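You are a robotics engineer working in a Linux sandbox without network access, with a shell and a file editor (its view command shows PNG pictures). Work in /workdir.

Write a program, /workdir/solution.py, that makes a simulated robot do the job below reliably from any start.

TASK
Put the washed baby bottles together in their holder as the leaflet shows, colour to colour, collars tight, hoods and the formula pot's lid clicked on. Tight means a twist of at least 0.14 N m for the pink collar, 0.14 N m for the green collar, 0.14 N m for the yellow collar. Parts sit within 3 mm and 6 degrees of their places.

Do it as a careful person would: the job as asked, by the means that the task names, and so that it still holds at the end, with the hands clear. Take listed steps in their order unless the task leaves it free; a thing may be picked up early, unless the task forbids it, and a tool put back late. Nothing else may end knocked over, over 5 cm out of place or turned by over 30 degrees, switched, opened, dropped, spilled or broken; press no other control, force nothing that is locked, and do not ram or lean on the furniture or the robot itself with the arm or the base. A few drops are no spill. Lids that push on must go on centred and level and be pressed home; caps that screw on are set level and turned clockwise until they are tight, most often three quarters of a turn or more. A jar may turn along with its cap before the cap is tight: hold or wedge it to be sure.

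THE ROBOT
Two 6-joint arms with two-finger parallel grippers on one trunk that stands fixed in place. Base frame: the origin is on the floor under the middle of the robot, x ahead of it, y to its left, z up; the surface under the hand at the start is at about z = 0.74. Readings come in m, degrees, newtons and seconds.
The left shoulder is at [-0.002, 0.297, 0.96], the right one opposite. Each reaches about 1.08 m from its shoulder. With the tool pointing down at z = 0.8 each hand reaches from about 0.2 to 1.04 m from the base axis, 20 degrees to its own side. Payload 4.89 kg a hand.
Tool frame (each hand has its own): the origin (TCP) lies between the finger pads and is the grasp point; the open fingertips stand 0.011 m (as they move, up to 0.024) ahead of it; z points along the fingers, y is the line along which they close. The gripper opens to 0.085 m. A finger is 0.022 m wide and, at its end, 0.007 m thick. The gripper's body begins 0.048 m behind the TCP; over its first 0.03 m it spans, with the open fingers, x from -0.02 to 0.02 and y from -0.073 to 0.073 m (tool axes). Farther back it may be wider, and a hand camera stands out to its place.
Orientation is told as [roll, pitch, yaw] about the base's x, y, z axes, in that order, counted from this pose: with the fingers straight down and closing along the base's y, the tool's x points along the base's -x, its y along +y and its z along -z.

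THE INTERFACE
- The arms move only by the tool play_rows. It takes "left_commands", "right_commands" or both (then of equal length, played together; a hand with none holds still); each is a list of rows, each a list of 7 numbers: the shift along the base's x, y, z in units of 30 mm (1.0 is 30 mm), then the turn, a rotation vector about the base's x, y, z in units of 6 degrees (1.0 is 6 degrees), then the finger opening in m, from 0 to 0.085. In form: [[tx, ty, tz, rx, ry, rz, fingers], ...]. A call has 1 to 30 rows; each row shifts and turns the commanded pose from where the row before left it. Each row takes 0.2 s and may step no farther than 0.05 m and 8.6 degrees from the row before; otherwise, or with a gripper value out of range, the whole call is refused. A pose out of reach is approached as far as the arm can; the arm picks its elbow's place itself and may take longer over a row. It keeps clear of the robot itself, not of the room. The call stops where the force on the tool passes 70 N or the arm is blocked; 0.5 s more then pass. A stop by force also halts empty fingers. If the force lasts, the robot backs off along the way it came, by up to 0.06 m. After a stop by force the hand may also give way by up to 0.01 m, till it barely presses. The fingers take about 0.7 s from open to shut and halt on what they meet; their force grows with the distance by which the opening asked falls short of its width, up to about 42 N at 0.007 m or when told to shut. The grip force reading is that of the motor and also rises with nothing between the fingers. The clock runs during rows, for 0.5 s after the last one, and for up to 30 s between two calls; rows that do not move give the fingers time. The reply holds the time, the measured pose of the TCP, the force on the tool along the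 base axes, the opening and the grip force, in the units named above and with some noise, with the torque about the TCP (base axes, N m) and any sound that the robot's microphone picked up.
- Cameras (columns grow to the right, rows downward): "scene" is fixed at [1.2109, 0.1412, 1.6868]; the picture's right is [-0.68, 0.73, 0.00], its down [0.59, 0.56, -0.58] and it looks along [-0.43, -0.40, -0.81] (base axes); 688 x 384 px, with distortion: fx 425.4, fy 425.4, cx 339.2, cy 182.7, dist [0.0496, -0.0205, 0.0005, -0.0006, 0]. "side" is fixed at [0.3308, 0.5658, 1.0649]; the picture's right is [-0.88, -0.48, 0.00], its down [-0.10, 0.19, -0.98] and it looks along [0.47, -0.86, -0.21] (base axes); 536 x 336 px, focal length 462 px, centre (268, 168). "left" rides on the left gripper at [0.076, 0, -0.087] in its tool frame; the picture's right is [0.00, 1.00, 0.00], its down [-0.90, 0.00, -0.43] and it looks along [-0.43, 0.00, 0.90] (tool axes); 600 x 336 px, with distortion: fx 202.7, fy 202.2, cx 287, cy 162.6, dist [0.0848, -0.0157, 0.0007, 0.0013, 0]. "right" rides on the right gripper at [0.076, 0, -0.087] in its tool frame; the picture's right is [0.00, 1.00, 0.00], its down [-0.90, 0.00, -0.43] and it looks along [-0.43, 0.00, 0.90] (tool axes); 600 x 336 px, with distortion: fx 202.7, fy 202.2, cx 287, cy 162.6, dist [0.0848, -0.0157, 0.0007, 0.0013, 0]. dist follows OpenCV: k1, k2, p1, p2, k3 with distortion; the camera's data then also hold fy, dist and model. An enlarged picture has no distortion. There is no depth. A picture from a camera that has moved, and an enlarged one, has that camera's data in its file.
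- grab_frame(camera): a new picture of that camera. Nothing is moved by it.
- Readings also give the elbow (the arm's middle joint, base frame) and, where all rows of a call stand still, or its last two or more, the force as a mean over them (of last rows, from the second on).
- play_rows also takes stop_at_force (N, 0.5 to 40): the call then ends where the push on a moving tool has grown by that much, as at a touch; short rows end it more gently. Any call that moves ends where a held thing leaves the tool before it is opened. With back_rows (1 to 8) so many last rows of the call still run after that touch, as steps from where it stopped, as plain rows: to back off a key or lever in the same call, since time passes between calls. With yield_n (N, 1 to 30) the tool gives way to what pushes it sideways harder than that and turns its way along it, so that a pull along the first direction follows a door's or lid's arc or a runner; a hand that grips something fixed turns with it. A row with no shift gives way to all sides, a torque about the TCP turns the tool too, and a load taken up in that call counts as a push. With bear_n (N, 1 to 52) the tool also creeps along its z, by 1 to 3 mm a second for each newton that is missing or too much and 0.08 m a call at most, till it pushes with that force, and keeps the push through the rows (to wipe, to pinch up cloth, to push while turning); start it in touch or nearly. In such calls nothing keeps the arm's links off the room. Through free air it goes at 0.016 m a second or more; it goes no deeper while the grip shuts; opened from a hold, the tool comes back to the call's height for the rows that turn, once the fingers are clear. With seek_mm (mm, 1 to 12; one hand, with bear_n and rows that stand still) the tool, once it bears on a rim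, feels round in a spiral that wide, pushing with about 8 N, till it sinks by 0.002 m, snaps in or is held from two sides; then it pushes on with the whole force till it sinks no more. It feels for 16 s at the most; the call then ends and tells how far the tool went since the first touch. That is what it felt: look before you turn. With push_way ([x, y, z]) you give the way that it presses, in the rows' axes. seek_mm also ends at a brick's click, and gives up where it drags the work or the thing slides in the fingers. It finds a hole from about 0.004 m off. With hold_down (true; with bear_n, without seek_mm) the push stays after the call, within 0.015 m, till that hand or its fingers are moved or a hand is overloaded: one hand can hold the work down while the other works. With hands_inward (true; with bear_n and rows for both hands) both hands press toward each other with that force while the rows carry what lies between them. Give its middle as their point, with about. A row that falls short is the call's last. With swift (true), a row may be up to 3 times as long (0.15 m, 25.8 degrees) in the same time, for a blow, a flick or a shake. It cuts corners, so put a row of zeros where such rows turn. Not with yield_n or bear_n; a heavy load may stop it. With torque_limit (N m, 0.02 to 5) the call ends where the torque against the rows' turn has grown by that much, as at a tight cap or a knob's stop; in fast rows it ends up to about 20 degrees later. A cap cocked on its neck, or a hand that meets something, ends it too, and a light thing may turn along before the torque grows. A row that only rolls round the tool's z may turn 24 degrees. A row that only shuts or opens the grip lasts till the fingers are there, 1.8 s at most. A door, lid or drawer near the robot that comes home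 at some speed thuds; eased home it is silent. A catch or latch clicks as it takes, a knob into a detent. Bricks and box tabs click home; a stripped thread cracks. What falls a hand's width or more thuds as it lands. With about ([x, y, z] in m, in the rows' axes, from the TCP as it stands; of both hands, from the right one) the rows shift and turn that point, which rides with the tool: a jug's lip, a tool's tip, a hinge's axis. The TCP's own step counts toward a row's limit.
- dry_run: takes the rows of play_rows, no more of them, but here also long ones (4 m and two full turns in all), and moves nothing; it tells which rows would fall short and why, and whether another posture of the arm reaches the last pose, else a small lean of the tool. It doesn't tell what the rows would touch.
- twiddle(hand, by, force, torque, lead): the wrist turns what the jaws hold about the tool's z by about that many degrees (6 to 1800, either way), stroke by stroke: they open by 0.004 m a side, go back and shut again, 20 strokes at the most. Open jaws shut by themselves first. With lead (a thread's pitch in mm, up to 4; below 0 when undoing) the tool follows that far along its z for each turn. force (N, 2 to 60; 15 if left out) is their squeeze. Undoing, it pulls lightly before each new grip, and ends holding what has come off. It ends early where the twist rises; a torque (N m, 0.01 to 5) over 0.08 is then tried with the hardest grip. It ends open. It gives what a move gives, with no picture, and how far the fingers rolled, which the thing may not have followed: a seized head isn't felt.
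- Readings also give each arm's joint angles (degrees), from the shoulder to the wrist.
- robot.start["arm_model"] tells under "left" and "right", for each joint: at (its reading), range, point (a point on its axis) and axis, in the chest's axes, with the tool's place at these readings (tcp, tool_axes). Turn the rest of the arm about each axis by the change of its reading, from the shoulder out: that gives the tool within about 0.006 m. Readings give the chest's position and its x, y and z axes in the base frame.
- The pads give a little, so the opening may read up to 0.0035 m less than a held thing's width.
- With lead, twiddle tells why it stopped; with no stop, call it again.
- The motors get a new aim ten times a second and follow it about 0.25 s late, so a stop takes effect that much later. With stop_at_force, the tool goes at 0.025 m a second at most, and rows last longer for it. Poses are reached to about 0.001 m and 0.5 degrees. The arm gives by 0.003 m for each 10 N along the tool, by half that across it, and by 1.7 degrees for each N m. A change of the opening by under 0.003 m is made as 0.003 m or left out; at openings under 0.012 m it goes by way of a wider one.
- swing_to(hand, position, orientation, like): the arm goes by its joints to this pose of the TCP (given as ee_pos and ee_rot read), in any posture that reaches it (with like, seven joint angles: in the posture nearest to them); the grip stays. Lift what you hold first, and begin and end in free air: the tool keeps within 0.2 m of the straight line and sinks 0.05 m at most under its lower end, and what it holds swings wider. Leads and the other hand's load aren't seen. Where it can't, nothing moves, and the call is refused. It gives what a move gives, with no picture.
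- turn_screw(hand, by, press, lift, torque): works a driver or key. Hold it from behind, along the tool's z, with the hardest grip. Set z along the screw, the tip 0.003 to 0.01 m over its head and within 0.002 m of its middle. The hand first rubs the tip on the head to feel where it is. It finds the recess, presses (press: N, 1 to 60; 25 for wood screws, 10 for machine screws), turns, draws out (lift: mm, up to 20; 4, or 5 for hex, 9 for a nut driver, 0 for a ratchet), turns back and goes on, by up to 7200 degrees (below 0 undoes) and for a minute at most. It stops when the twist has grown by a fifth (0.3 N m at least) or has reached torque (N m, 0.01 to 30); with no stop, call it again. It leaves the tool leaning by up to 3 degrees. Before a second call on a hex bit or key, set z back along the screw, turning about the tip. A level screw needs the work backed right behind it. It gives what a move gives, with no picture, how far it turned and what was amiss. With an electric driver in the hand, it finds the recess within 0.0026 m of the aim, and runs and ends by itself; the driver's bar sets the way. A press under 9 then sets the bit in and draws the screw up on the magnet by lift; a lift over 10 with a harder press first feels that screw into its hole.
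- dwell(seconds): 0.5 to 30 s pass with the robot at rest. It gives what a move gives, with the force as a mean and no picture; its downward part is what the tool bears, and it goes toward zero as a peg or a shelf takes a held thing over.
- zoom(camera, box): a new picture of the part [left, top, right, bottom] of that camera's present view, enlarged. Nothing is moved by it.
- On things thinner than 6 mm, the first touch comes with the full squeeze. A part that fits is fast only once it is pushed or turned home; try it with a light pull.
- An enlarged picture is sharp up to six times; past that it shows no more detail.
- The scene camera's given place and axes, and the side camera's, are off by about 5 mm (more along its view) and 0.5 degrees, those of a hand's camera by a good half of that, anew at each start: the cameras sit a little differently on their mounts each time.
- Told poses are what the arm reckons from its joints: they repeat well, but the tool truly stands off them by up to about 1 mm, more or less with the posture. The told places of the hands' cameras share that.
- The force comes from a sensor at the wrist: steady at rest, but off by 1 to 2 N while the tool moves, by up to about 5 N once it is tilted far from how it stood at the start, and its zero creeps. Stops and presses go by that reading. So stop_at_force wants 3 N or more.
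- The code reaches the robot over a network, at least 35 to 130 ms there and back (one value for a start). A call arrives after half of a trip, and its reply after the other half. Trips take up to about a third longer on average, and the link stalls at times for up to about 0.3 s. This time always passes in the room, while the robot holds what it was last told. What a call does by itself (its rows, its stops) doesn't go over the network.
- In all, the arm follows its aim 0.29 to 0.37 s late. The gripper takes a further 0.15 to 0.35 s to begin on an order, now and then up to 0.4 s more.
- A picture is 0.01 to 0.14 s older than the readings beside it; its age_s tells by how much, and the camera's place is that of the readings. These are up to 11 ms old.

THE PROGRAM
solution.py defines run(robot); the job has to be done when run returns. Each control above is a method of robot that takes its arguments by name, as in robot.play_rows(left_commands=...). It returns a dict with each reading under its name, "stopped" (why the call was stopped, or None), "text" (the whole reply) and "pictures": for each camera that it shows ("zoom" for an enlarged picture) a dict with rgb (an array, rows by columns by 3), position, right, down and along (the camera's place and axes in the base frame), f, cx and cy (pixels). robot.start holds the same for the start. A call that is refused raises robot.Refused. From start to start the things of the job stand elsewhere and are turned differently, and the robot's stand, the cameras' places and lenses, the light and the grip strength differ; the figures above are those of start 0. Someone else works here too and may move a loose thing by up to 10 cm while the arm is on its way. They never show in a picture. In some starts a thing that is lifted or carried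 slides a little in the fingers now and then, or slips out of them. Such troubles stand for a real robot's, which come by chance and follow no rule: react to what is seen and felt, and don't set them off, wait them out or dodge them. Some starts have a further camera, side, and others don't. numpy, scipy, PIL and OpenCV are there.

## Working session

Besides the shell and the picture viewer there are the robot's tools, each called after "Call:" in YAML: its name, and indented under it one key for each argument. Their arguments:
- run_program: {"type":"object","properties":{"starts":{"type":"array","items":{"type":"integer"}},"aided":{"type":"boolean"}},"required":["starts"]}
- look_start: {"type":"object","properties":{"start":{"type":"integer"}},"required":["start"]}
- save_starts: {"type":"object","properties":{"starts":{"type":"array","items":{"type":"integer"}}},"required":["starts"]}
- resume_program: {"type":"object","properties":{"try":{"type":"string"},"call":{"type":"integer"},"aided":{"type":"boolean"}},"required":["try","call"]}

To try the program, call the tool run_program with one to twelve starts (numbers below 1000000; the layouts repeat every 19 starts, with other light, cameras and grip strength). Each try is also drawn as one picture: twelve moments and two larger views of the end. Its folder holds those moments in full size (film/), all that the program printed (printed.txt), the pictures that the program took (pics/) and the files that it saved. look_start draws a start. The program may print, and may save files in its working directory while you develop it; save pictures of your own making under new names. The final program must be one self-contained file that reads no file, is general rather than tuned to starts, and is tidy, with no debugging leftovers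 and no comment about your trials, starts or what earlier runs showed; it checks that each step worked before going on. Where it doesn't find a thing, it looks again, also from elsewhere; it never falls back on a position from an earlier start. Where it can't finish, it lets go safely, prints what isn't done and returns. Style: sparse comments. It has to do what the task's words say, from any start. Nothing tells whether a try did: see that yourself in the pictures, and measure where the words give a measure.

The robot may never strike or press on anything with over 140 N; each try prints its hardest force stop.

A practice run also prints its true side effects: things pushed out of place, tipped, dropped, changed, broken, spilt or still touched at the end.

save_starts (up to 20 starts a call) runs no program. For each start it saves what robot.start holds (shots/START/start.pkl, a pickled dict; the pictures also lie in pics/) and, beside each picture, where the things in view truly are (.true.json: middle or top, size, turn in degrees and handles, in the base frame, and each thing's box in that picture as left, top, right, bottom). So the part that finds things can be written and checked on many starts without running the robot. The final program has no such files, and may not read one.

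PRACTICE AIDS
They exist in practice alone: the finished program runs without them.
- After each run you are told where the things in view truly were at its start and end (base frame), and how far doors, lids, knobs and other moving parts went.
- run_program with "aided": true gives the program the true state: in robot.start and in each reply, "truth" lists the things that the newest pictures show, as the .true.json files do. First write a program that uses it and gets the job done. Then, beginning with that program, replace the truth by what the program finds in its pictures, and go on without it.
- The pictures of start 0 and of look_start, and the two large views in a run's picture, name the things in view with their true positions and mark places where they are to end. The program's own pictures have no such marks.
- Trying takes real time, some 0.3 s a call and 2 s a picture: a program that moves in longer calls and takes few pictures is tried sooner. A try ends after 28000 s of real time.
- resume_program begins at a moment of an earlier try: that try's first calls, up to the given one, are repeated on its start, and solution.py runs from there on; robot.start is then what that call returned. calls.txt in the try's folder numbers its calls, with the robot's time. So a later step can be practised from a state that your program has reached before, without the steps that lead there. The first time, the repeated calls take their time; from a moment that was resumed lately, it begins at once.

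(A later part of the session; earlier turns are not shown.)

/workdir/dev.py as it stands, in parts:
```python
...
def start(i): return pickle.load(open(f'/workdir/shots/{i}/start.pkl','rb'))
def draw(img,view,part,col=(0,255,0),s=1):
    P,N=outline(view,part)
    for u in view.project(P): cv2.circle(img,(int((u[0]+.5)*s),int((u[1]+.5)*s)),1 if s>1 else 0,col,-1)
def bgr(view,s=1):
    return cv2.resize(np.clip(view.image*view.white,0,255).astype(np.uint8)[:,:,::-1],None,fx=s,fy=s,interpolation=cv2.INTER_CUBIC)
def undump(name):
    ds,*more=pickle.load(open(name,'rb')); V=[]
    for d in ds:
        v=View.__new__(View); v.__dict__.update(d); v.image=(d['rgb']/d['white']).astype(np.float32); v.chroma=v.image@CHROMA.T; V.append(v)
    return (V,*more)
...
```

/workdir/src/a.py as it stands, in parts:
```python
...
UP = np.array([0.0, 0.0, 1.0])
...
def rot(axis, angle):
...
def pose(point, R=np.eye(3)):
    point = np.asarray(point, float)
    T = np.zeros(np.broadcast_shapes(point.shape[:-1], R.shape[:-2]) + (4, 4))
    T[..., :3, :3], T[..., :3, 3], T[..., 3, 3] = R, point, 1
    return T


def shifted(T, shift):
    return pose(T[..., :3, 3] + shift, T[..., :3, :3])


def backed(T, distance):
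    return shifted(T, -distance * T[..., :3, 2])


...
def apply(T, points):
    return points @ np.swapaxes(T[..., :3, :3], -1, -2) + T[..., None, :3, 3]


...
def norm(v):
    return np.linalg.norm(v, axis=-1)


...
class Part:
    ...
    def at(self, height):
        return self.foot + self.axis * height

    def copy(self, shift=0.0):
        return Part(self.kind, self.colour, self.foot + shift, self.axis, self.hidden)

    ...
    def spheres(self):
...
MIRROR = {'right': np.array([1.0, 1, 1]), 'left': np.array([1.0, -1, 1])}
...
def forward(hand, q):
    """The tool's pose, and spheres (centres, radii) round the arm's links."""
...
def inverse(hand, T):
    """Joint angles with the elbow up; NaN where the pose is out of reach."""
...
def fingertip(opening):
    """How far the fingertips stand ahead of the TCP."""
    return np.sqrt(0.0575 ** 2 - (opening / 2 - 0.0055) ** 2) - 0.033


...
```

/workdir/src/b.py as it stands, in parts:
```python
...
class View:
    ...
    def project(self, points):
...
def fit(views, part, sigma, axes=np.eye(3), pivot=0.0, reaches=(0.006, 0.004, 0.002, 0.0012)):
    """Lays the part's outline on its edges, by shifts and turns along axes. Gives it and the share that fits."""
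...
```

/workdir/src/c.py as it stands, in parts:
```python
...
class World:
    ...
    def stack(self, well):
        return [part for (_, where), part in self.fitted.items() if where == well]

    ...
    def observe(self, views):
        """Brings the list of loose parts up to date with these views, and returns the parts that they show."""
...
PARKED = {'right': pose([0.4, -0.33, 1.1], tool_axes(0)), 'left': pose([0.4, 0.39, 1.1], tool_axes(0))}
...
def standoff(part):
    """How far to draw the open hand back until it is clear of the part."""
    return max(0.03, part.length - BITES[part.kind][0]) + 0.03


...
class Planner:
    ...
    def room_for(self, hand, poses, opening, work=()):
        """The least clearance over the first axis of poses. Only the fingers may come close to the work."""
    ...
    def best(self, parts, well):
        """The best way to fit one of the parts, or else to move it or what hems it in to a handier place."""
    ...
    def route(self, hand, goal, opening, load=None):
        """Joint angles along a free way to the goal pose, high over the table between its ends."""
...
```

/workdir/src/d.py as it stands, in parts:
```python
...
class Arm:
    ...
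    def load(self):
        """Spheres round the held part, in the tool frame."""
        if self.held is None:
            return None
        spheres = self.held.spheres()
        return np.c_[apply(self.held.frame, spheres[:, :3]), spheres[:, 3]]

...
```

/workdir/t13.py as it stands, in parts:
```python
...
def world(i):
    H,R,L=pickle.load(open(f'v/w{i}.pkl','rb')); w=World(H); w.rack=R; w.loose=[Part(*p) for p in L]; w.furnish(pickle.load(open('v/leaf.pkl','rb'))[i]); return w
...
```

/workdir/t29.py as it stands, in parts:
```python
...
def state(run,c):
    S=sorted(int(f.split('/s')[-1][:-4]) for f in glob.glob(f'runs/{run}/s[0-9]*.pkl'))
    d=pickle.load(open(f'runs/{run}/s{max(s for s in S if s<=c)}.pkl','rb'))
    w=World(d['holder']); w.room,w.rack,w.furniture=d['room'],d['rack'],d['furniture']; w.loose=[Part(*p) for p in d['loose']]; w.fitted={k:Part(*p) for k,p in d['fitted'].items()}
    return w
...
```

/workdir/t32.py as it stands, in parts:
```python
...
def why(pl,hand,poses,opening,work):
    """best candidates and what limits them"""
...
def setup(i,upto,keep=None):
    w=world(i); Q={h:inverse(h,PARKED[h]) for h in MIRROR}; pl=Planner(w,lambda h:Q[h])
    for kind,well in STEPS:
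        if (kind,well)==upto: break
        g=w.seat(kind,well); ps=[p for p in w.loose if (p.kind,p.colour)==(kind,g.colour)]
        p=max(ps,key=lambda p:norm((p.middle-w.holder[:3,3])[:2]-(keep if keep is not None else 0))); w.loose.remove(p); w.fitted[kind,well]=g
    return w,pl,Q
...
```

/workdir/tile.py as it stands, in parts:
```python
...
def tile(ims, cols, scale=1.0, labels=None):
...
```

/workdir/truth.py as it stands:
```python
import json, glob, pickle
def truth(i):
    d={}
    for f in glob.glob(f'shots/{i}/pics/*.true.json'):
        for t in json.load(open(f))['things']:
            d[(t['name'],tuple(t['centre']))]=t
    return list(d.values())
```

```bash
cd /workdir; cat dev.py | head -60; cat t29.py | head -40; cat t13.py; cat ed.py
```

```text
import glob, pickle, time, sys, json
src=''.join(open(f).read() for f in sorted(glob.glob('/workdir/src/[a-e].py')))
exec(compile(src,'sol','exec'))
import cam
from tile import tile
from truth import truth
np.set_printoptions(precision=4,suppress=True,linewidth=170)
def start(i): return pickle.load(open(f'/workdir/shots/{i}/start.pkl','rb'))
def draw(img,view,part,col=(0,255,0),s=1):
    P,N=outline(view,part)
    for u in view.project(P): cv2.circle(img,(int((u[0]+.5)*s),int((u[1]+.5)*s)),1 if s>1 else 0,col,-1)
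def bgr(view,s=1):
    return cv2.resize(np.clip(view.image*view.white,0,255).astype(np.uint8)[:,:,::-1],None,fx=s,fy=s,interpolation=cv2.INTER_CUBIC)
def undump(name):
    ds,*more=pickle.load(open(name,'rb')); V=[]
    for d in ds:
        v=View.__new__(View); v.__dict__.update(d); v.image=(d['rgb']/d['white']).astype(np.float32); v.chroma=v.image@CHROMA.T; V.append(v)
    return (V,*more)
NAMES={'vent tube':('tube','blue'),'teat':('teat','amber'),'formula pot':('pot','purple'),'formula pot lid':('lid','purple')}
for c in ('pink','green','yellow'): NAMES.update({c+' baby bottle':('bottle',c),c+' collar':('collar',c),c+' hood':('hood',c)})
from dev import *
def state(run,c):
    S=sorted(int(f.split('/s')[-1][:-4]) for f in glob.glob(f'runs/{run}/s[0-9]*.pkl'))
    d=pickle.load(open(f'runs/{run}/s{max(s for s in S if s<=c)}.pkl','rb'))
    w=World(d['holder']); w.room,w.rack,w.furniture=d['room'],d['rack'],d['furniture']; w.loose=[Part(*p) for p in d['loose']]; w.fitted={k:Part(*p) for k,p in d['fitted'].items()}
    return w
if __name__=='__main__':
    w=state(sys.argv[1],int(sys.argv[2])); print([(p.kind,p.colour,p.middle.round(3)) for p in w.loose])
    V,T,held,tr=undump(f'runs/{sys.argv[1]}/v{sys.argv[3]}.pkl')
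    print([(p.kind,p.colour,p.middle.round(3),round(float(p.certainty),2)) for p in w.observe(V)])
    print([(p.kind,p.colour,w.support(V,p)[0],match(V[0],p)[:2],w.in_sight(V[0],p)) for p in w.loose], w.room[:2,3])
from dev import *
def world(i):
    H,R,L=pickle.load(open(f'v/w{i}.pkl','rb')); w=World(H); w.rack=R; w.loose=[Part(*p) for p in L]; w.furnish(pickle.load(open('v/leaf.pkl','rb'))[i]); return w
def slant(p): return np.degrees(np.arccos(np.clip(-p.grasp[:3,2]@p.part.axis,-1,1)))
def sim(i):
    w=world(i); Q={h:inverse(h,PARKED[h]) for h in MIRROR}; Q0=dict(Q)
    pl=Planner(w,lambda h:Q[h]); out=[]; t=time.time()
    def run(plan,rise):
        h=plan.hand; part=plan.part; G=plan.grasp
        for o in MIRROR:
            if o!=h: Q[o]=Q0[o]
        st='a'
        try:
            pl.route(h,backed(G,standoff(part)),plan.bite.opening); Q[h]=inverse(h,shifted(G,UP*lift(part))); st='b'
            w.loose.remove(part); S=part.spheres(); load=np.c_[apply(np.linalg.inv(G)@part.frame,S[:,:3]),S[:,3]]
            pl.route(h,shifted(plan.place,UP*rise),plan.bite.width,load)
        except Trouble as e:
            out.append(f'ROUTE{st}!{part.kind}')
            if part in w.loose: w.loose.remove(part)
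        Q[h]=inverse(h,backed(plan.place,standoff(part)))
        if h=='left': Q[h]=Q0[h]
    complete={step:w.seat(*step) for step in STEPS}
    for p in list(w.loose):
        if p.kind!='bottle' and not pl.graspable(p,[],complete):
            st=pl.staging(p,'green')
            if st: out.append(f'<{p.kind} {st.hand[0]}{np.degrees(st.slant):.0f}>'); run(st,0.03); w.loose.append(st.goal)
    for kind,well in STEPS:
        for _ in range(5):
            goal=w.seat(kind,well); parts=[p for p in w.loose if (p.kind,p.colour)==(kind,goal.colour)]
            try: p=pl.best(parts,well)
            except Trouble: out.append(f'FAIL!{kind}{well[0]}{(parts[0].middle-w.holder[:3,3])[:2].round(2)}'); w.loose.remove(parts[0]); w.fitted[kind,well]=goal; p=None; break
            if pl.least<0: out.append('~')
            if p.fits: break
            out.append(f'[{p.part.kind[:2]} {p.hand[0]}{np.degrees(p.slant):.0f}/{p.bite.opening*1000:.0f}]'); run(p,0.03); w.loose.append(p.goal)
        if p is None: continue
        run(p,0.03+ENTRIES[kind]); w.fitted[kind,well]=goal
        if slant(p)>1 and kind!='tube' or p.bite.opening!=bites(p.part)[0].opening: out.append(f'{kind[:2]}{slant(p):.0f}'+'t'*int(p.bite.opening!=bites(p.part)[0].opening))
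        try:
            if kind=='collar':
                a=np.degrees(pl.stroke(goal,w.stack(well))[1])
                if a<320: out.append(f's{a:.0f}')
            if kind in('tube','hood','lid','collar'): pl.pressing(goal.at(goal.length),0.033*(kind=='collar'),w.stack(well))
        except Trouble as e: out.append('!'+str(e))
    print(i,f'{time.time()-t:.0f}s',' '.join(out),flush=True)
if __name__=='__main__':
    for i in map(int,sys.argv[1:]): sim(i)
def sub(f,a,b):
    f='/workdir/src/'+f+'.py'; s=open(f).read(); assert s.count(a)==1,(f,a,s.count(a)); open(f,'w').write(s.replace(a,b))
def span(f,a,b,new):
    f='/workdir/src/'+f+'.py'; s=open(f).read(); assert s.count(a)==1,(f,a,s.count(a)); i=s.index(a); j=s.index(b,i) if b else len(s); open(f,'w').write(s[:i]+new+s[j:])
```

```bash
cd /workdir; cat > t35.py <<'E'
from t29 import *
run,call,a,b,kind,well=sys.argv[1],int(sys.argv[2]),int(sys.argv[3]),int(sys.argv[4]),sys.argv[5],sys.argv[6]
w=state(run,call); Q={h:inverse(h,PARKED[h]) for h in MIRROR}; pl=Planner(w,lambda h:Q[h])
for k in range(a,b+1):
    V,T,held,tr=undump(f'runs/{run}/v{k}.pkl')
    for h in MIRROR:
        q=inverse(h,T)
        if np.isfinite(q).all() and (h=='right' or T[1,3]>0.1): Q[h]=q
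    f=[p for p in w.observe(V) if p.kind==kind]
    print(k,T[:3,3].round(3),T[:3,2].round(2),[(p.middle.round(4),round(np.degrees(p.heading)),round(np.degrees(p.tilt)),round(float(p.certainty),2)) for p in f])
    for p in f:
        try: P=pl.best([p],well); N=backed(P.grasp,standoff(p)); print('    ',P.hand,P.part.kind,P.bite[:3],np.degrees(P.slant).round(),P.fits,round(P.cost,2),N[:3,3].round(3),N[:3,2].round(2),N[:3,0].round(2))
        except Trouble as e: print(e)
E
python t35.py 030_start11 260 51 55 tube yellow; python t35.py 030_start10 95 19 23 tube green;  python t35.py 030_start10 180 38 42 tube yellow
```

```text
51 [ 0.589 -0.2    0.825] [ 0.42  0.   -0.91] [(array([ 0.6569, -0.2025,  0.7517]), 179, 80, 0.84)]
     right tube (0.072, 0.033, np.float64(0.054000000000000006)) -40.0 True 10.25 [ 0.57  -0.202  0.814] [ 0.64 -0.01 -0.77] [-0.77  0.01 -0.64]
52 [ 0.57  -0.202  0.814] [ 0.64 -0.   -0.77] [(array([ 0.6535, -0.1982,  0.7517]), -174, 80, 0.88)]
     right tube (0.072, 0.033, np.float64(0.054000000000000006)) -50.0 True 10.06 [ 0.577 -0.206  0.822] [ 0.5   0.05 -0.87] [-0.86 -0.09 -0.5 ]
53 [ 0.577 -0.206  0.821] [ 0.5   0.05 -0.87] [(array([ 0.6565, -0.2025,  0.7517]), 180, 80, 0.77)]
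     right tube (0.072, 0.033, np.float64(0.054000000000000006)) -40.0 True 10.22 [ 0.569 -0.202  0.814] [ 0.64 -0.   -0.77] [-0.77  0.   -0.64]
54 [ 0.57  -0.202  0.814] [ 0.64 -0.   -0.76] [(array([ 0.6538, -0.1979,  0.7517]), -174, 80, 0.86)]
     right tube (0.072, 0.033, np.float64(0.054000000000000006)) -50.0 True 10.06 [ 0.578 -0.206  0.822] [ 0.5   0.05 -0.87] [-0.86 -0.09 -0.5 ]
55 [ 0.578 -0.206  0.822] [ 0.49  0.05 -0.87] [(array([ 0.6569, -0.2026,  0.7517]), 180, 80, 0.75)]
     right tube (0.072, 0.033, np.float64(0.054000000000000006)) -40.0 True 10.23 [ 0.57  -0.202  0.814] [ 0.64 -0.   -0.77] [-0.77  0.01 -0.64]
19 [0.731 0.123 0.852] [-0.17 -0.18 -0.97] [(array([0.7502, 0.1013, 0.7517]), 179, 80, 0.78)]
     right tube (0.072, 0.033, np.float64(0.043000000000000003)) 50.0 True 8.33 [0.673 0.092 0.823] [ 0.5   0.13 -0.85] [ 0.86 -0.12  0.49]
20 [0.673 0.092 0.823] [ 0.5   0.13 -0.86] [(array([ 0.6927, -0.0406,  0.7517]), 84, 80, 0.87), (array([0.7505, 0.107 , 0.7517]), -179, 80, 0.83)]
     right tube (0.042, 0.008, 0.021) -80.0 False 1.2 [ 0.68  -0.031  0.828] [ 0.17 -0.02 -0.99] [0.13 0.99 0.  ]
     left tube (0.0815, 0.003, 0.018) 180.0 False 2.55 [0.732 0.124 0.852] [-0.17 -0.18 -0.97] [-0.04  0.98 -0.17]
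21 [0.733 0.124 0.852] [-0.17 -0.18 -0.97] [(array([0.7501, 0.1013, 0.7517]), 180, 80, 0.76), (array([ 0.6927, -0.0484,  0.7517]), 84, 80, 0.77)]
     right tube (0.072, 0.033, np.float64(0.043000000000000003)) 50.0 True 8.25 [0.673 0.092 0.823] [ 0.5   0.13 -0.85] [ 0.86 -0.12  0.49]
     right tube (0.042, 0.008, 0.021) -80.0 False 1.27 [ 0.68  -0.039  0.828] [ 0.17 -0.02 -0.99] [0.13 0.99 0.  ]
22 [0.672 0.092 0.822] [ 0.51  0.13 -0.85] [(array([ 0.6927, -0.0406,  0.7517]), 84, 80, 0.87), (array([0.7503, 0.1069, 0.7517]), -179, 80, 0.86)]
     right tube (0.042, 0.008, 0.021) -80.0 False 1.2 [ 0.681 -0.032  0.828] [ 0.17 -0.02 -0.99] [0.13 0.99 0.  ]
     left tube (0.0815, 0.003, 0.018) 180.0 False 2.56 [0.732 0.123 0.852] [-0.17 -0.18 -0.97] [-0.04  0.98 -0.17]
23 [0.733 0.124 0.852] [-0.17 -0.18 -0.97] [(array([0.7501, 0.1016, 0.7517]), 179, 80, 0.76), (array([ 0.693 , -0.0481,  0.7517]), 84, 80, 0.79)]
     right tube (0.072, 0.033, np.float64(0.043000000000000003)) 50.0 True 8.31 [0.673 0.093 0.823] [ 0.5   0.13 -0.85] [ 0.86 -0.12  0.49]
     right tube (0.042, 0.008, 0.021) -80.0 False 1.24 [ 0.681 -0.039  0.828] [ 0.17 -0.02 -0.99] [0.13 0.99 0.  ]
38 [0.731 0.124 0.851] [-0.16 -0.19 -0.97] [(array([0.7507, 0.1012, 0.7517]), 179, 80, 0.75)]
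     right tube (0.072, 0.033, np.float64(0.043000000000000003)) 50.0 True 8.31 [0.674 0.092 0.823] [ 0.5   0.13 -0.85] [ 0.86 -0.12  0.49]
39 [0.674 0.092 0.823] [ 0.51  0.13 -0.85] [(array([0.7506, 0.1069, 0.7517]), -179, 80, 0.86)]
     left tube (0.0815, 0.003, 0.018) 180.0 False 2.55 [0.732 0.124 0.852] [-0.17 -0.18 -0.97] [-0.04  0.98 -0.17]
40 [0.732 0.123 0.852] [-0.17 -0.17 -0.97] [(array([0.7499, 0.1014, 0.7517]), 179, 80, 0.75)]
     right tube (0.072, 0.033, np.float64(0.043000000000000003)) 50.0 True 8.28 [0.673 0.093 0.823] [ 0.5   0.13 -0.85] [ 0.86 -0.12  0.49]
41 [0.673 0.093 0.823] [ 0.5   0.13 -0.85] [(array([0.7503, 0.1069, 0.7517]), -179, 80, 0.9)]
     left tube (0.0815, 0.003, 0.018) 180.0 False 2.55 [0.732 0.124 0.852] [-0.17 -0.18 -0.97] [-0.04  0.98 -0.17]
42 [0.732 0.124 0.851] [-0.17 -0.18 -0.97] [(array([0.7499, 0.1009, 0.7517]), 180, 80, 0.75)]
     right tube (0.072, 0.033, np.float64(0.043000000000000003)) 50.0 True 8.17 [0.673 0.092 0.823] [ 0.5   0.13 -0.85] [ 0.86 -0.12  0.49]
```

```bash
cd /workdir; cat tile.py; cat > t36.py <<'E'
from dev import *
ims=[]
for a in sys.argv[1:]:
    run,k=a.split(':'); V,T,held,tr=undump(f'runs/{run}/v{k}.pkl'); im=bgr(V[0]).copy(); cv2.putText(im,a,(5,15),0,0.5,(0,0,255),1); ims.append(im)
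while len(ims)%2: ims.append(0*ims[0])
cv2.imwrite('v/a.png',np.vstack([np.hstack(ims[i:i+2]) for i in range(0,len(ims),2)]))
E
python t36.py 030_start2:22 030_start11:24 030_start10:20 030_start10:19 030_start7:7 030_start7:8; grep -n "width" runs/030_start2/log.txt | sed -n 5,10p
```

```text
import sys, cv2, numpy as np
def tile(ims, cols, scale=1.0, labels=None):
    ims=[cv2.resize(i,None,fx=scale,fy=scale,interpolation=cv2.INTER_CUBIC if scale>1 else cv2.INTER_AREA) for i in ims]
    h=max(i.shape[0] for i in ims); w=max(i.shape[1] for i in ims)
    rows=(len(ims)+cols-1)//cols
    o=np.zeros((rows*h,cols*w,3),np.uint8)
    for k,i in enumerate(ims):
        y,x=(k//cols)*h,(k%cols)*w
        o[y:y+i.shape[0],x:x+i.shape[1]]=i
        if labels: cv2.putText(o,str(labels[k]),(x+3,y+14),0,0.45,(255,255,0),1)
    return o
if __name__=='__main__':
    out=sys.argv[1]; cols=int(sys.argv[2]); sc=float(sys.argv[3])
    fs=sys.argv[4:]
    cv2.imwrite(out,tile([cv2.imread(f) for f in fs],cols,sc,['/'.join(f.split('/')[-3:]).replace('/pics','') for f in fs]))
26:97/v19   width 0.0321 33.5
34:116/v22   width 0.0069 33.3
40:130/v25   width 0.0069 33.2
46:142/v28   width 0.0064 32.6
52:156/v31   width 0.0028 28.4
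56:171/v33   width 0.0316 33.8
```

View /workdir/v/a.png

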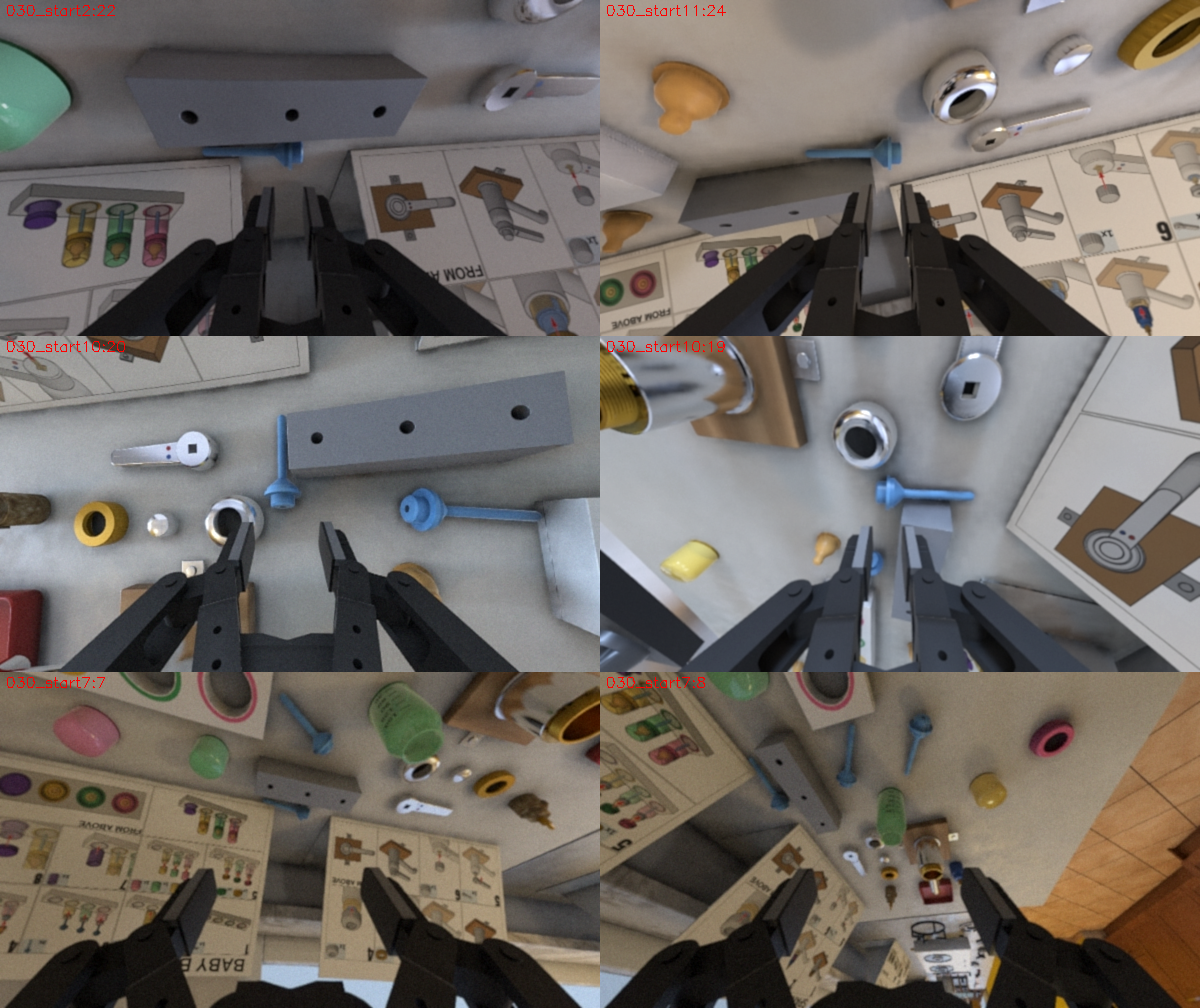

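```bash
cd /workdir; cat > t37.py <<'E'
from t29 import *
ims=[]
for a in sys.argv[1:]:
    run,call,k=a.split(':'); w=state(run,int(call)); V,T,held,tr=undump(f'runs/{run}/v{k}.pkl'); v=V[0]
    f=[p for p in w.observe(V) if p.kind=='tube']; p=min(f,key=lambda p:norm(p.middle-T[:3,3]))
    tr=tr['things'] if isinstance(tr,dict) else tr
    t=min([t for t in tr if t['name']=='vent tube'],key=lambda t:norm(np.array(t.get('centre',t.get('middle')))-p.middle)); print(t)
    q,sh=fit([v],p,[0.005,0.005,0.005,0,0,0.2],pivot=0.08)
    print(p.middle,q.middle,sh,'eye',v.eye,'ray',(p.middle-v.eye)/norm(p.middle-v.eye), 'tool',T[:3,2])
    im=bgr(v,5).copy(); draw(im,v,p,(0,255,0),5); u=(v.project(p.middle)*5).astype(int); ims.append(im[max(0,u[1]-150):u[1]+150,max(0,u[0]-300):u[0]+300])
cv2.imwrite('v/a.png',tile(ims,2))
E
python t37.py 030_start11:129:24 030_start11:186:35 030_start2:113:22 030_start11:269:52; grep holder runs/030_start11/log.txt | head -1; grep " take" runs/030_start11/log.txt | cut -c1-130 | head -12
```

```text
{'name': 'vent tube', 'centre': [0.883, 0.155, 0.751], 'size': [0.034, 0.034, 0.093], 'yaw': 169.0, 'tilt': 80, 'foot_top_z': [0.727, 0.776]}
[0.8792 0.155  0.7517] [0.8816 0.1549 0.7499] 0.9032258064516129 eye [0.7248 0.1957 0.8772] ray [ 0.7603 -0.2001 -0.618 ] tool [ 0.5167  0.0575 -0.8543]
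{'name': 'vent tube', 'centre': [0.883, 0.151, 0.751], 'size': [0.034, 0.034, 0.093], 'yaw': 166.0, 'tilt': 81, 'foot_top_z': [0.724, 0.778]}
[0.879  0.151  0.7517] [0.8806 0.1507 0.7504] 0.8571428571428571 eye [0.7271 0.2083 0.8775] ray [ 0.7395 -0.2791 -0.6125] tool [ 0.5243  0.0041 -0.8515]
{'name': 'vent tube', 'centre': [0.922, 0.02, 0.751], 'size': [0.034, 0.034, 0.093], 'yaw': -176.0, 'tilt': 80, 'foot_top_z': [0.727, 0.776]}
[0.9234 0.0197 0.7517] [0.9228 0.0196 0.7523] 0.7807486631016043 eye [0.7917 0.0176 0.8983] ray [ 0.668   0.0107 -0.7441] tool [ 0.33    0.1863 -0.9254]
{'name': 'vent tube', 'centre': [0.66, -0.203, 0.751], 'size': [0.034, 0.034, 0.093], 'yaw': -77.0, 'tilt': 81, 'foot_top_z': [0.72, 0.782]}
[ 0.6535 -0.1982  0.7517] [ 0.6622 -0.1984  0.7486] 0.7051282051282052 eye [ 0.4537 -0.1997  0.8315] ray [ 0.9286  0.007  -0.371 ] tool [ 0.6428 -0.0016 -0.766 ]
9/v3 holder [0.805 -0.154] 0.8697 0.9802 [0.001 0.001 -0.001] [-0.001 -0.001 0.005]
23/v10 take right bottle pink [0.749 -0.469 0.795] 0.8978 err [-1.5, 1.1, -0.0] tilt 0/0 open 0.07 slant 20 False
39/v13 take right bottle pink [0.703 -0.146 0.765] 0.8328 err [-0.2, 1.2, -0.0] tilt 90/90 open 0.07 slant 60 False
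54/v15 take right bottle pink [0.661 -0.218 0.795] 0.8077 err [-1.0, 0.9, 0.0] tilt 0/0 open 0.07 slant 0 True
69/v17 take right bottle green [0.618 0.116 0.795] 0.6827 err [-1.4, 1.5, -0.0] tilt 0/0 open 0.07 slant 0 True
86/v19 take right bottle yellow [0.623 -0.062 0.795] 0.5814 err [-1.1, 0.1, -0.0] tilt 0/0 open 0.07 slant 0 True
104/v21 take right tube blue [0.642 0.226 0.752] 0.8458 err [-1.9, -0.1, 0.7] tilt 80/80 open 0.054 slant 40 True
129/v24 take right tube blue [0.879 0.155 0.752] 0.843 err [-3.8, 0.0, 0.7] tilt 80/80 open 0.018 slant 0 False
143/v27 take right tube blue [0.709 0.030 0.752] 0.8464 err [-1.6, 0.9, 0.7] tilt 80/80 open 0.054 slant -80 False
159/v31 take right tube blue [0.657 -0.201 0.752] 0.7696 err [-3.3, 0.0, 0.7] tilt 80/81 open 0.054 slant -50 True
186/v35 take right tube blue [0.879 0.151 0.752] 0.8764 err [-4.0, -0.1, 0.7] tilt 80/81 open 0.018 slant 0 False
207/v40 take right tube blue [0.882 0.151 0.752] 0.9036 err [-4.1, 0.5, 0.7] tilt 80/81 open 0.018 slant 0 False
227/v45 take right tube blue [0.881 0.151 0.752] 0.8725 err [-4.5, 0.7, 0.7] tilt 80/81 open 0.018 slant 0 False
```

View /workdir/v/a.png

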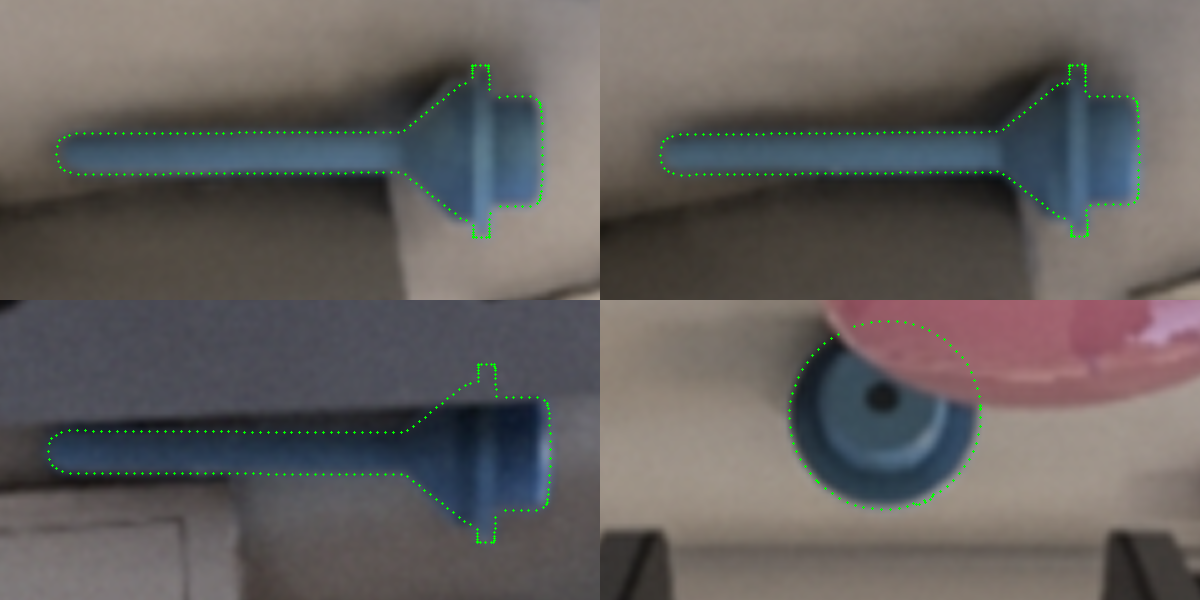

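```bash
cd /workdir; nproc; seq 0 18 | xargs -P 8 -n 1 python t13.py | sort -n
```

```text
2
0 30s [bo r30/70] [tu r-80/54] co15 po15 [li r40/74]
1 31s [bo r25/70] [tu r80/54] [tu r-85/54] co5 po5 li5
2 27s bo15 [tu r0/18] s155 [po r30/70]
3 29s [tu l180/18] [tu r-80/54] te10 s150 [po r-20/70] li10
4 28s te5 [te r-30/53] s130 co15 s145 ho10 po15 [li r35/74]
5 33s s135 co5 s145 [ho r-30/68] [po r-20/70] [li r25/74]
6 30s tu55t s145 [co r-25/68] [po r-30/70] li5
7 26s <hood r25> [bo r20/70] bo10 [bo r25/70] [tu r-105/54] FAIL!tubey[0.17 0.23] te10 te5 co10 s50 co5 [co r-25/68] ho15 ho5 [li r40/74]
8 30s tu50t [tu l-120/43] [tu r100/21] te5 s145 [co r-25/68] ho10 [li r30/74]
9 28s [bo r30/70] [tu r-90/54] te5 te5 s135 s145 ho15
10 26s [tu r-80/21] [tu l180/18] s150 co10 ho15
11 31s [bo r20/70] [tu r-80/54] [tu r0/18] [te r-40/53] s145 co15 co5 [li r35/74]
12 31s [bo r20/70] [tu r80/54] [tu l-80/21] te10 s135 s145 ho10 [po r-35/70]
13 30s tu55t te5 [te r20/53] s145 co5 s155 [po r-20/70] [li r25/74]
14 29s bo10 [tu r80/54] [te r25/53] po5
15 35s [tu r90/54] [te r-25/53] s145 ho10 po5
16 17s [bo r20/70] [tu r-80/21] [tu r-80/54] co15 ~ li5
17 15s [bo r25/70] bo10 [tu r80/54] [te r35/53] s135 s145 [ho r-35/68] [ho l0/68] po10
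18 13s tu55t s155 po10 [li r35/74]
```

```bash
cd /workdir; cat t32.py; cat > t38.py <<'E'
from t13 import *
w=world(7); print(w.holder[:3,3],np.degrees(np.arctan2(w.holder[1,0],w.holder[0,0]))); print('rack',w.rack[:3,3],np.degrees(np.arctan2(w.rack[1,0],w.rack[0,0])))
for p in w.loose:
    if p.kind=='tube': print(p.foot,p.at(0.0815),np.degrees(p.heading),'in rack frame',apply(np.linalg.inv(w.rack),np.array([p.foot,p.at(0.0815)])), 'room',apply(np.linalg.inv(w.room),np.array([p.foot,p.at(0.0815)])))
print(pickle.load(open('v/leaf.pkl','rb'))[7])
print([ (t['name'],t['centre'],t['size']) for t in truth(7) if 'rack' in t['name'] or 'tap' in t['name']] if isinstance(truth(7),list) else truth(7).keys())
E
python t38.py; ls shots/7/pics
```

```text
from t13 import *
def why(pl,hand,poses,opening,work):
    """best candidates and what limits them"""
    q=inverse(hand,poses); ok=np.isfinite(q).all((0,-1))
    if not ok.any(): return 'unreachable'
    c,r=pl.spheres(hand,q[:,ok],opening); obs=pl.obstacles(hand,work)
    g=np.stack([gap(c,[o])-r for o in obs],-1)
    room=g.min((0,2,3)); b=np.argmax(room); i=np.unravel_index(np.argmin(g[:,b]),g[:,b].shape)
    o=obs[i[2]]
    return f'{ok.sum()} reach; best {room[b]*1000:.1f} idx {np.nonzero(ok)[0][b]} pose {i[0]} sphere {i[1]} obstacle {(o[0][:3,3]-pl.world.room[:3,3]).round(2)} {o[1].round(2)}'
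def grasp_why(pl,part):
    for hand in MIRROR:
        for bite in bites(part,True):
            T=(part.frame@hold(bite,SPINS,bite.slants[:,None])).reshape(-1,4,4)
            steep=np.arccos(-T[:,2,2].clip(-1,1)); T=T[(np.abs(T[:,2,1])<0.51)&(steep<np.radians(63))]
            path=np.stack([T,backed(T,standoff(part)/2),backed(T,standoff(part)),shifted(T,UP*0.03)])
            print(hand,bite.width,bite.opening,why(pl,hand,path,bite.opening,[part]))
def setup(i,upto,keep=None):
    w=world(i); Q={h:inverse(h,PARKED[h]) for h in MIRROR}; pl=Planner(w,lambda h:Q[h])
    for kind,well in STEPS:
        if (kind,well)==upto: break
        g=w.seat(kind,well); ps=[p for p in w.loose if (p.kind,p.colour)==(kind,g.colour)]
        p=max(ps,key=lambda p:norm((p.middle-w.holder[:3,3])[:2]-(keep if keep is not None else 0))); w.loose.remove(p); w.fitted[kind,well]=g
    return w,pl,Q
if __name__=='__main__':
    w,pl,Q=setup(7,('tube','yellow'),[0.17,0.23]); p=[p for p in w.loose if p.kind=='tube'][0]; print(p.foot,p.axis,w.furniture[-2][0][:3,3]); grasp_why(pl,p)
    w,pl,Q=setup(16,('lid','purple')); p=w.loose[0]; print(p.foot); grasp_why(pl,p)
    w,pl,Q=setup(7,('collar','pink')); c=w.seat('collar','pink'); w.fitted['collar','pink']=c
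    bite=bites(c)[1]; angles=np.radians(np.arange(0,360,7.5))
    for s in (0,5,-5,10,-10,15,-15,20,-20):
        up=pose(c.foot)@hold(bite,-angles,np.radians(s)+0*angles)
        path=np.array([shifted(up,UP*0.012),up,[pl.leaned(T,c,LEAN) for T in up]])
        r=pl.room_for('right',path,bite.opening+0.002,w.stack('pink'))[0]
        print(s,''.join('.' if x==-1 else 'x' if x<0.003 else 'o' for x in r))
[ 0.9081 -0.1547  0.74  ] -0.12595818784859458
rack [1.0125 0.095  0.74  ] 0.0
[0.9039 0.0233 0.7436] [0.9417 0.0941 0.7577] 61.887406391939365 in rack frame [[-0.1086 -0.0717  0.0036]
 [-0.0708 -0.0009  0.0177]] room [[-0.0046  0.178   0.0036]
 [ 0.0331  0.2489  0.0177]]
[0.8444 0.1214 0.7436] [0.8111 0.0483 0.7577] -114.5116060870352 in rack frame [[-0.1681  0.0264  0.0036]
 [-0.2014 -0.0467  0.0177]] room [[-0.0642  0.2759  0.0036]
 [-0.0974  0.2028  0.0177]]
[1.0786 0.0295 0.7436] [1.0795 0.1098 0.7577] 89.40344784101737 in rack frame [[ 0.0661 -0.0655  0.0036]
 [ 0.067   0.0148  0.0177]] room [[0.1702 0.1846 0.0036]
 [0.1708 0.2648 0.0177]]
[np.float64(0.17400000000000002), np.float64(0.17200000000000001)]
[]
000_left.json
000_left.png
000_left.true.json
000_right.json
000_right.png
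000_right.true.json
000_scene.json
000_scene.png
000_scene.true.json
000_side.json
000_side.png
000_side.true.json
```

```bash
cd /workdir; cat > t39.py <<'E'
from t32 import *
w,pl,Q=setup(7,('bottle','pink')); p=[p for p in w.loose if p.kind=='tube' and p.foot[0]>1.05][0]; w.loose=[p]
print(start(7)['arm_model']['left'])
res=[]
for flip in (0,np.pi):
 for skew in range(-30,31,5):
  for twist in range(-20,21,10):
    spins=np.radians(np.arange(0,360,2.0))
    R=rot(2,spins)@rot(0,np.pi/2+np.radians(skew))@rot(2,flip+np.radians(twist))
    T=p.frame@pose(0.0815*UP-(0.0125+fingertip(0.003))*R[...,2],R)
    ok=(T[:,2,2]<-0.3); T=T[ok]
    path=np.stack([T,backed(T,0.03),backed(T,0.06),shifted(T,UP*0.03)])
    room,q=pl.room_for('left',path,0.018,[p])
    b=np.argmax(room)
    if room[b]>-1: res.append((room[b],flip,skew,twist,np.degrees(np.arccos(-T[b,2,2])),np.degrees(q[b]).round(),why(pl,'left',path[:,b:b+1],0.018,[p])))
for r in sorted(res,key=lambda r:-r[0])[:14]: print('%.1f'%(1000*r[0]),*r[1:4],round(r[4]),*r[5:])
print([r for r in res if r[2]==0 and r[3]==0])
E
python t39.py; grep -h "joint 3" runs/030_start7/log.txt | head -2
```

```text
{'at': [22.68, 15.3, 0.0, 87.59, 102.87, 90.0, 22.71], 'range': [[-170.0, 170.0], [-95.0, 112.0], [0.0, 0.0], [2.0, 164.0], [-66.0, 273.0], [-170.0, 170.0], [-175.0, 175.0]], 'point': [[0.06, 0.42, 0.0], [0.0068, 0.2927, 0.0], [0.0068, 0.2927, 0.0], [0.1608, 0.3703, 0.4099], [0.5133, 0.2229, 0.3225], [0.4644, 0.1057, 0.3225], [0.5566, 0.0672, 0.2225]], 'axis': [[0.0, 0.0, -1.0], [0.3857, 0.9226, 0.0], [0.0, 0.0, 0.0], [0.3857, 0.9226, 0.0], [-0.3857, -0.9226, 0.0], [0.9226, -0.3857, -0.0002], [0.0002, -0.0001, 1.0]], 'slides': [False, False, False, False, False, False, False], 'tcp': [0.5566, 0.0672, 0.0805], 'tool_axes': [[-1.0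, -0.0005, 0.0002], [-0.0005, 1.0, 0.0001], [-0.0002, 0.0001, -1.0]]}
4.2 0 30 0 39 [  5.  86.  14. 135.  70.  -3.] 1 reach; best 4.2 idx 0 pose 0 sphere 13 obstacle [0.1  0.25 0.  ] [0.02 0.08 0.04]
3.7 0 25 0 37 [  6.  86.  15. 135.  76.  -1.] 1 reach; best 3.7 idx 0 pose 0 sphere 13 obstacle [0.1  0.25 0.  ] [0.02 0.08 0.04]
2.9 0 20 0 36 [  8.  86.  14. 135.  82.  -0.] 1 reach; best 2.9 idx 0 pose 0 sphere 13 obstacle [0.1  0.25 0.  ] [0.02 0.08 0.04]
2.0 0 30 -10 39 [  5.  86.  14. 135.  70.   7.] 1 reach; best 2.0 idx 0 pose 0 sphere 12 obstacle [0.1  0.25 0.  ] [0.02 0.08 0.04]
1.8 0 15 0 35 [  9.  87.  10. 133.  88.   1.] 1 reach; best 1.8 idx 0 pose 0 sphere 13 obstacle [0.1  0.25 0.  ] [0.02 0.08 0.04]
1.3 0 30 10 39 [  5.  86.  14. 135.  70. -13.] 1 reach; best 1.3 idx 0 pose 0 sphere 13 obstacle [0.1  0.25 0.  ] [0.02 0.08 0.04]
1.3 3.141592653589793 30 10 39 [  5.  86.  14. 135.  70. 167.] 1 reach; best 1.3 idx 0 pose 0 sphere 14 obstacle [0.1  0.25 0.  ] [0.02 0.08 0.04]
0.9 0 25 10 37 [  6.  86.  15. 135.  76. -11.] 1 reach; best 0.9 idx 0 pose 0 sphere 13 obstacle [0.1  0.25 0.  ] [0.02 0.08 0.04]
0.7 0 25 -10 37 [  6.  86.  15. 135.  76.   9.] 1 reach; best 0.7 idx 0 pose 0 sphere 12 obstacle [0.1  0.25 0.  ] [0.02 0.08 0.04]
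0.2 0 20 10 36 [  8.  86.  14. 135.  82. -10.] 1 reach; best 0.2 idx 0 pose 0 sphere 13 obstacle [0.1  0.25 0.  ] [0.02 0.08 0.04]
0.2 0 20 -10 36 [  8.  86.  14. 135.  82.  10.] 1 reach; best 0.2 idx 0 pose 0 sphere 12 obstacle [0.1  0.25 0.  ] [0.02 0.08 0.04]
0.2 0 15 -10 35 [  9.  87.  10. 133.  88.  11.] 1 reach; best 0.2 idx 0 pose 0 sphere 12 obstacle [0.1  0.25 0.  ] [0.02 0.08 0.04]
-0.8 0 15 10 35 [  9.  87.  10. 133.  88.  -9.] 1 reach; best -0.8 idx 0 pose 0 sphere 13 obstacle [0.1  0.25 0.  ] [0.02 0.08 0.04]
-1.2 0 10 -10 37 [ 11.  87.  12. 136.  94.  12.] 1 reach; best -1.2 idx 0 pose 0 sphere 12 obstacle [0.1  0.25 0.  ] [0.02 0.08 0.04]
[(np.float64(-0.009713483408556123), 0, 0, 0, np.float64(44.894189963015606), array([ 14.,  90.,  11., 143., 106.,   3.]), '1 reach; best -9.7 idx 0 pose 0 sphere 13 obstacle [0.1  0.25 0.  ] [0.02 0.08 0.04]')]
180/v29    ! None right hand out of reach, approached as far as the arm can: row 4 (row 4: joint 3 at its end (1 is at the shoul
186/v31    ! None right hand out of reach, approached as far as the arm can: row 4 (row 4: joint 3 at its end (1 is at the shoul
```

```bash
cd /workdir; grep -h "other arm" runs/030_start15/printed.txt | head -2; grep -l "other arm" runs/0[23]*/log.txt; cat > t40.py <<'E'
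from t29 import *
w=state('030_start15',101); V,T,held,tr=undump('runs/030_start15/v19.pkl')
Q={h:inverse(h,PARKED[h]) for h in MIRROR}; Q['right']=inverse('right',T); pl=Planner(w,lambda h:Q[h])
P=pl.best([p for p in w.loose if p.kind=='tube'],'green'); N=backed(P.grasp,standoff(P.part)); print(P.hand,P.part.middle,np.degrees(P.slant),N)
path=pl.route('right',N,0.054); print(np.degrees(path).round())
TL,cl,rl=forward('left',Q['left']); cl,rl=pl.spheres('left',Q['left'],0.085); print(cl[-11:], np.degrees(Q['left']))
for a,b in zip(path[:-1],path[1:]):
    if np.abs(a-b).max()>1e-4:
      for q in np.linspace(a,b,8):
        c,r=pl.spheres('right',q,0.054); d=norm(c[:,None]-cl)-r[:,None]-rl; i=np.unravel_index(d.argmin(),d.shape)
        print(forward('right',q)[0][:3,3].round(2),forward('right',q)[0][:3,2].round(2),d.min().round(3),i[0]-len(r),i[1]-len(rl))
E
python t40.py
```

```text
runs/030_start15/log.txt
right [0.4685 0.1107 0.7517] 29.999999999999996 [[ 0.3802 -0.8063  0.4531  0.412 ]
 [-0.5183 -0.5915 -0.6177  0.1877]
 [ 0.766   0.     -0.6428  0.8047]
 [ 0.      0.      0.      1.    ]]
[[  18.   30.   82.  111.   90. -112.]
 [  18.   30.   82.  111.   90. -112.]
 [  77.   38.   86.  101.  147.  -65.]
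 [  63.   56.   63.   91.  133.  -52.]]
[[-0.1     0.3362  1.3459]
 [-0.0627  0.2222  1.3459]
 [ 0.2596  0.4978  1.342 ]
 [ 0.282   0.4293  1.342 ]
 [ 0.2907  0.3543  1.342 ]
 [ 0.4     0.39    1.342 ]
 [ 0.4     0.39    1.362 ]
 [ 0.2063  0.4678  1.3426]
 [ 0.1398  0.446   1.3433]
 [ 0.0732  0.4243  1.344 ]
 [-0.0028  0.3995  1.3448]] [-18.0734 -24.7697 115.3397  90.57    90.     -18.0734]
[ 0.66 -0.08  0.95] [-0.  0. -1.] 0.366 -10 -10
[ 0.61 -0.04  0.93] [ 0.01 -0.15 -0.99] 0.318 -5 -24
[0.56 0.01 0.91] [ 0.07 -0.29 -0.95] 0.213 -5 -28
[0.51 0.04 0.91] [ 0.17 -0.41 -0.9 ] 0.117 -5 -28
[0.45 0.08 0.9 ] [ 0.3  -0.49 -0.82] 0.057 -5 -30
[0.39 0.11 0.9 ] [ 0.46 -0.51 -0.72] 0.085 -5 -30
[0.33 0.15 0.91] [ 0.62 -0.48 -0.62] 0.151 -5 -14
[0.27 0.18 0.92] [ 0.77 -0.4  -0.5 ] 0.165 -7 -10
[0.27 0.18 0.92] [ 0.77 -0.4  -0.5 ] 0.165 -7 -10
[0.29 0.18 0.9 ] [ 0.74 -0.44 -0.52] 0.18 -9 -30
[0.31 0.19 0.89] [ 0.69 -0.47 -0.54] 0.16 -9 -30
[0.33 0.19 0.87] [ 0.65 -0.51 -0.57] 0.142 -9 -30
[0.35 0.19 0.85] [ 0.6  -0.54 -0.59] 0.129 -9 -30
[0.37 0.19 0.84] [ 0.56 -0.57 -0.61] 0.12 -9 -46
[0.39 0.19 0.82] [ 0.51 -0.59 -0.62] 0.115 -5 -46
[0.41 0.19 0.8 ] [ 0.45 -0.62 -0.64] 0.099 -5 -46
```

```bash
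cd /workdir; python tile.py v/a.png 3 0.62 shots/{0,7,11,15,3,12}/pics/000_scene.png
```

```text
(no output)
```

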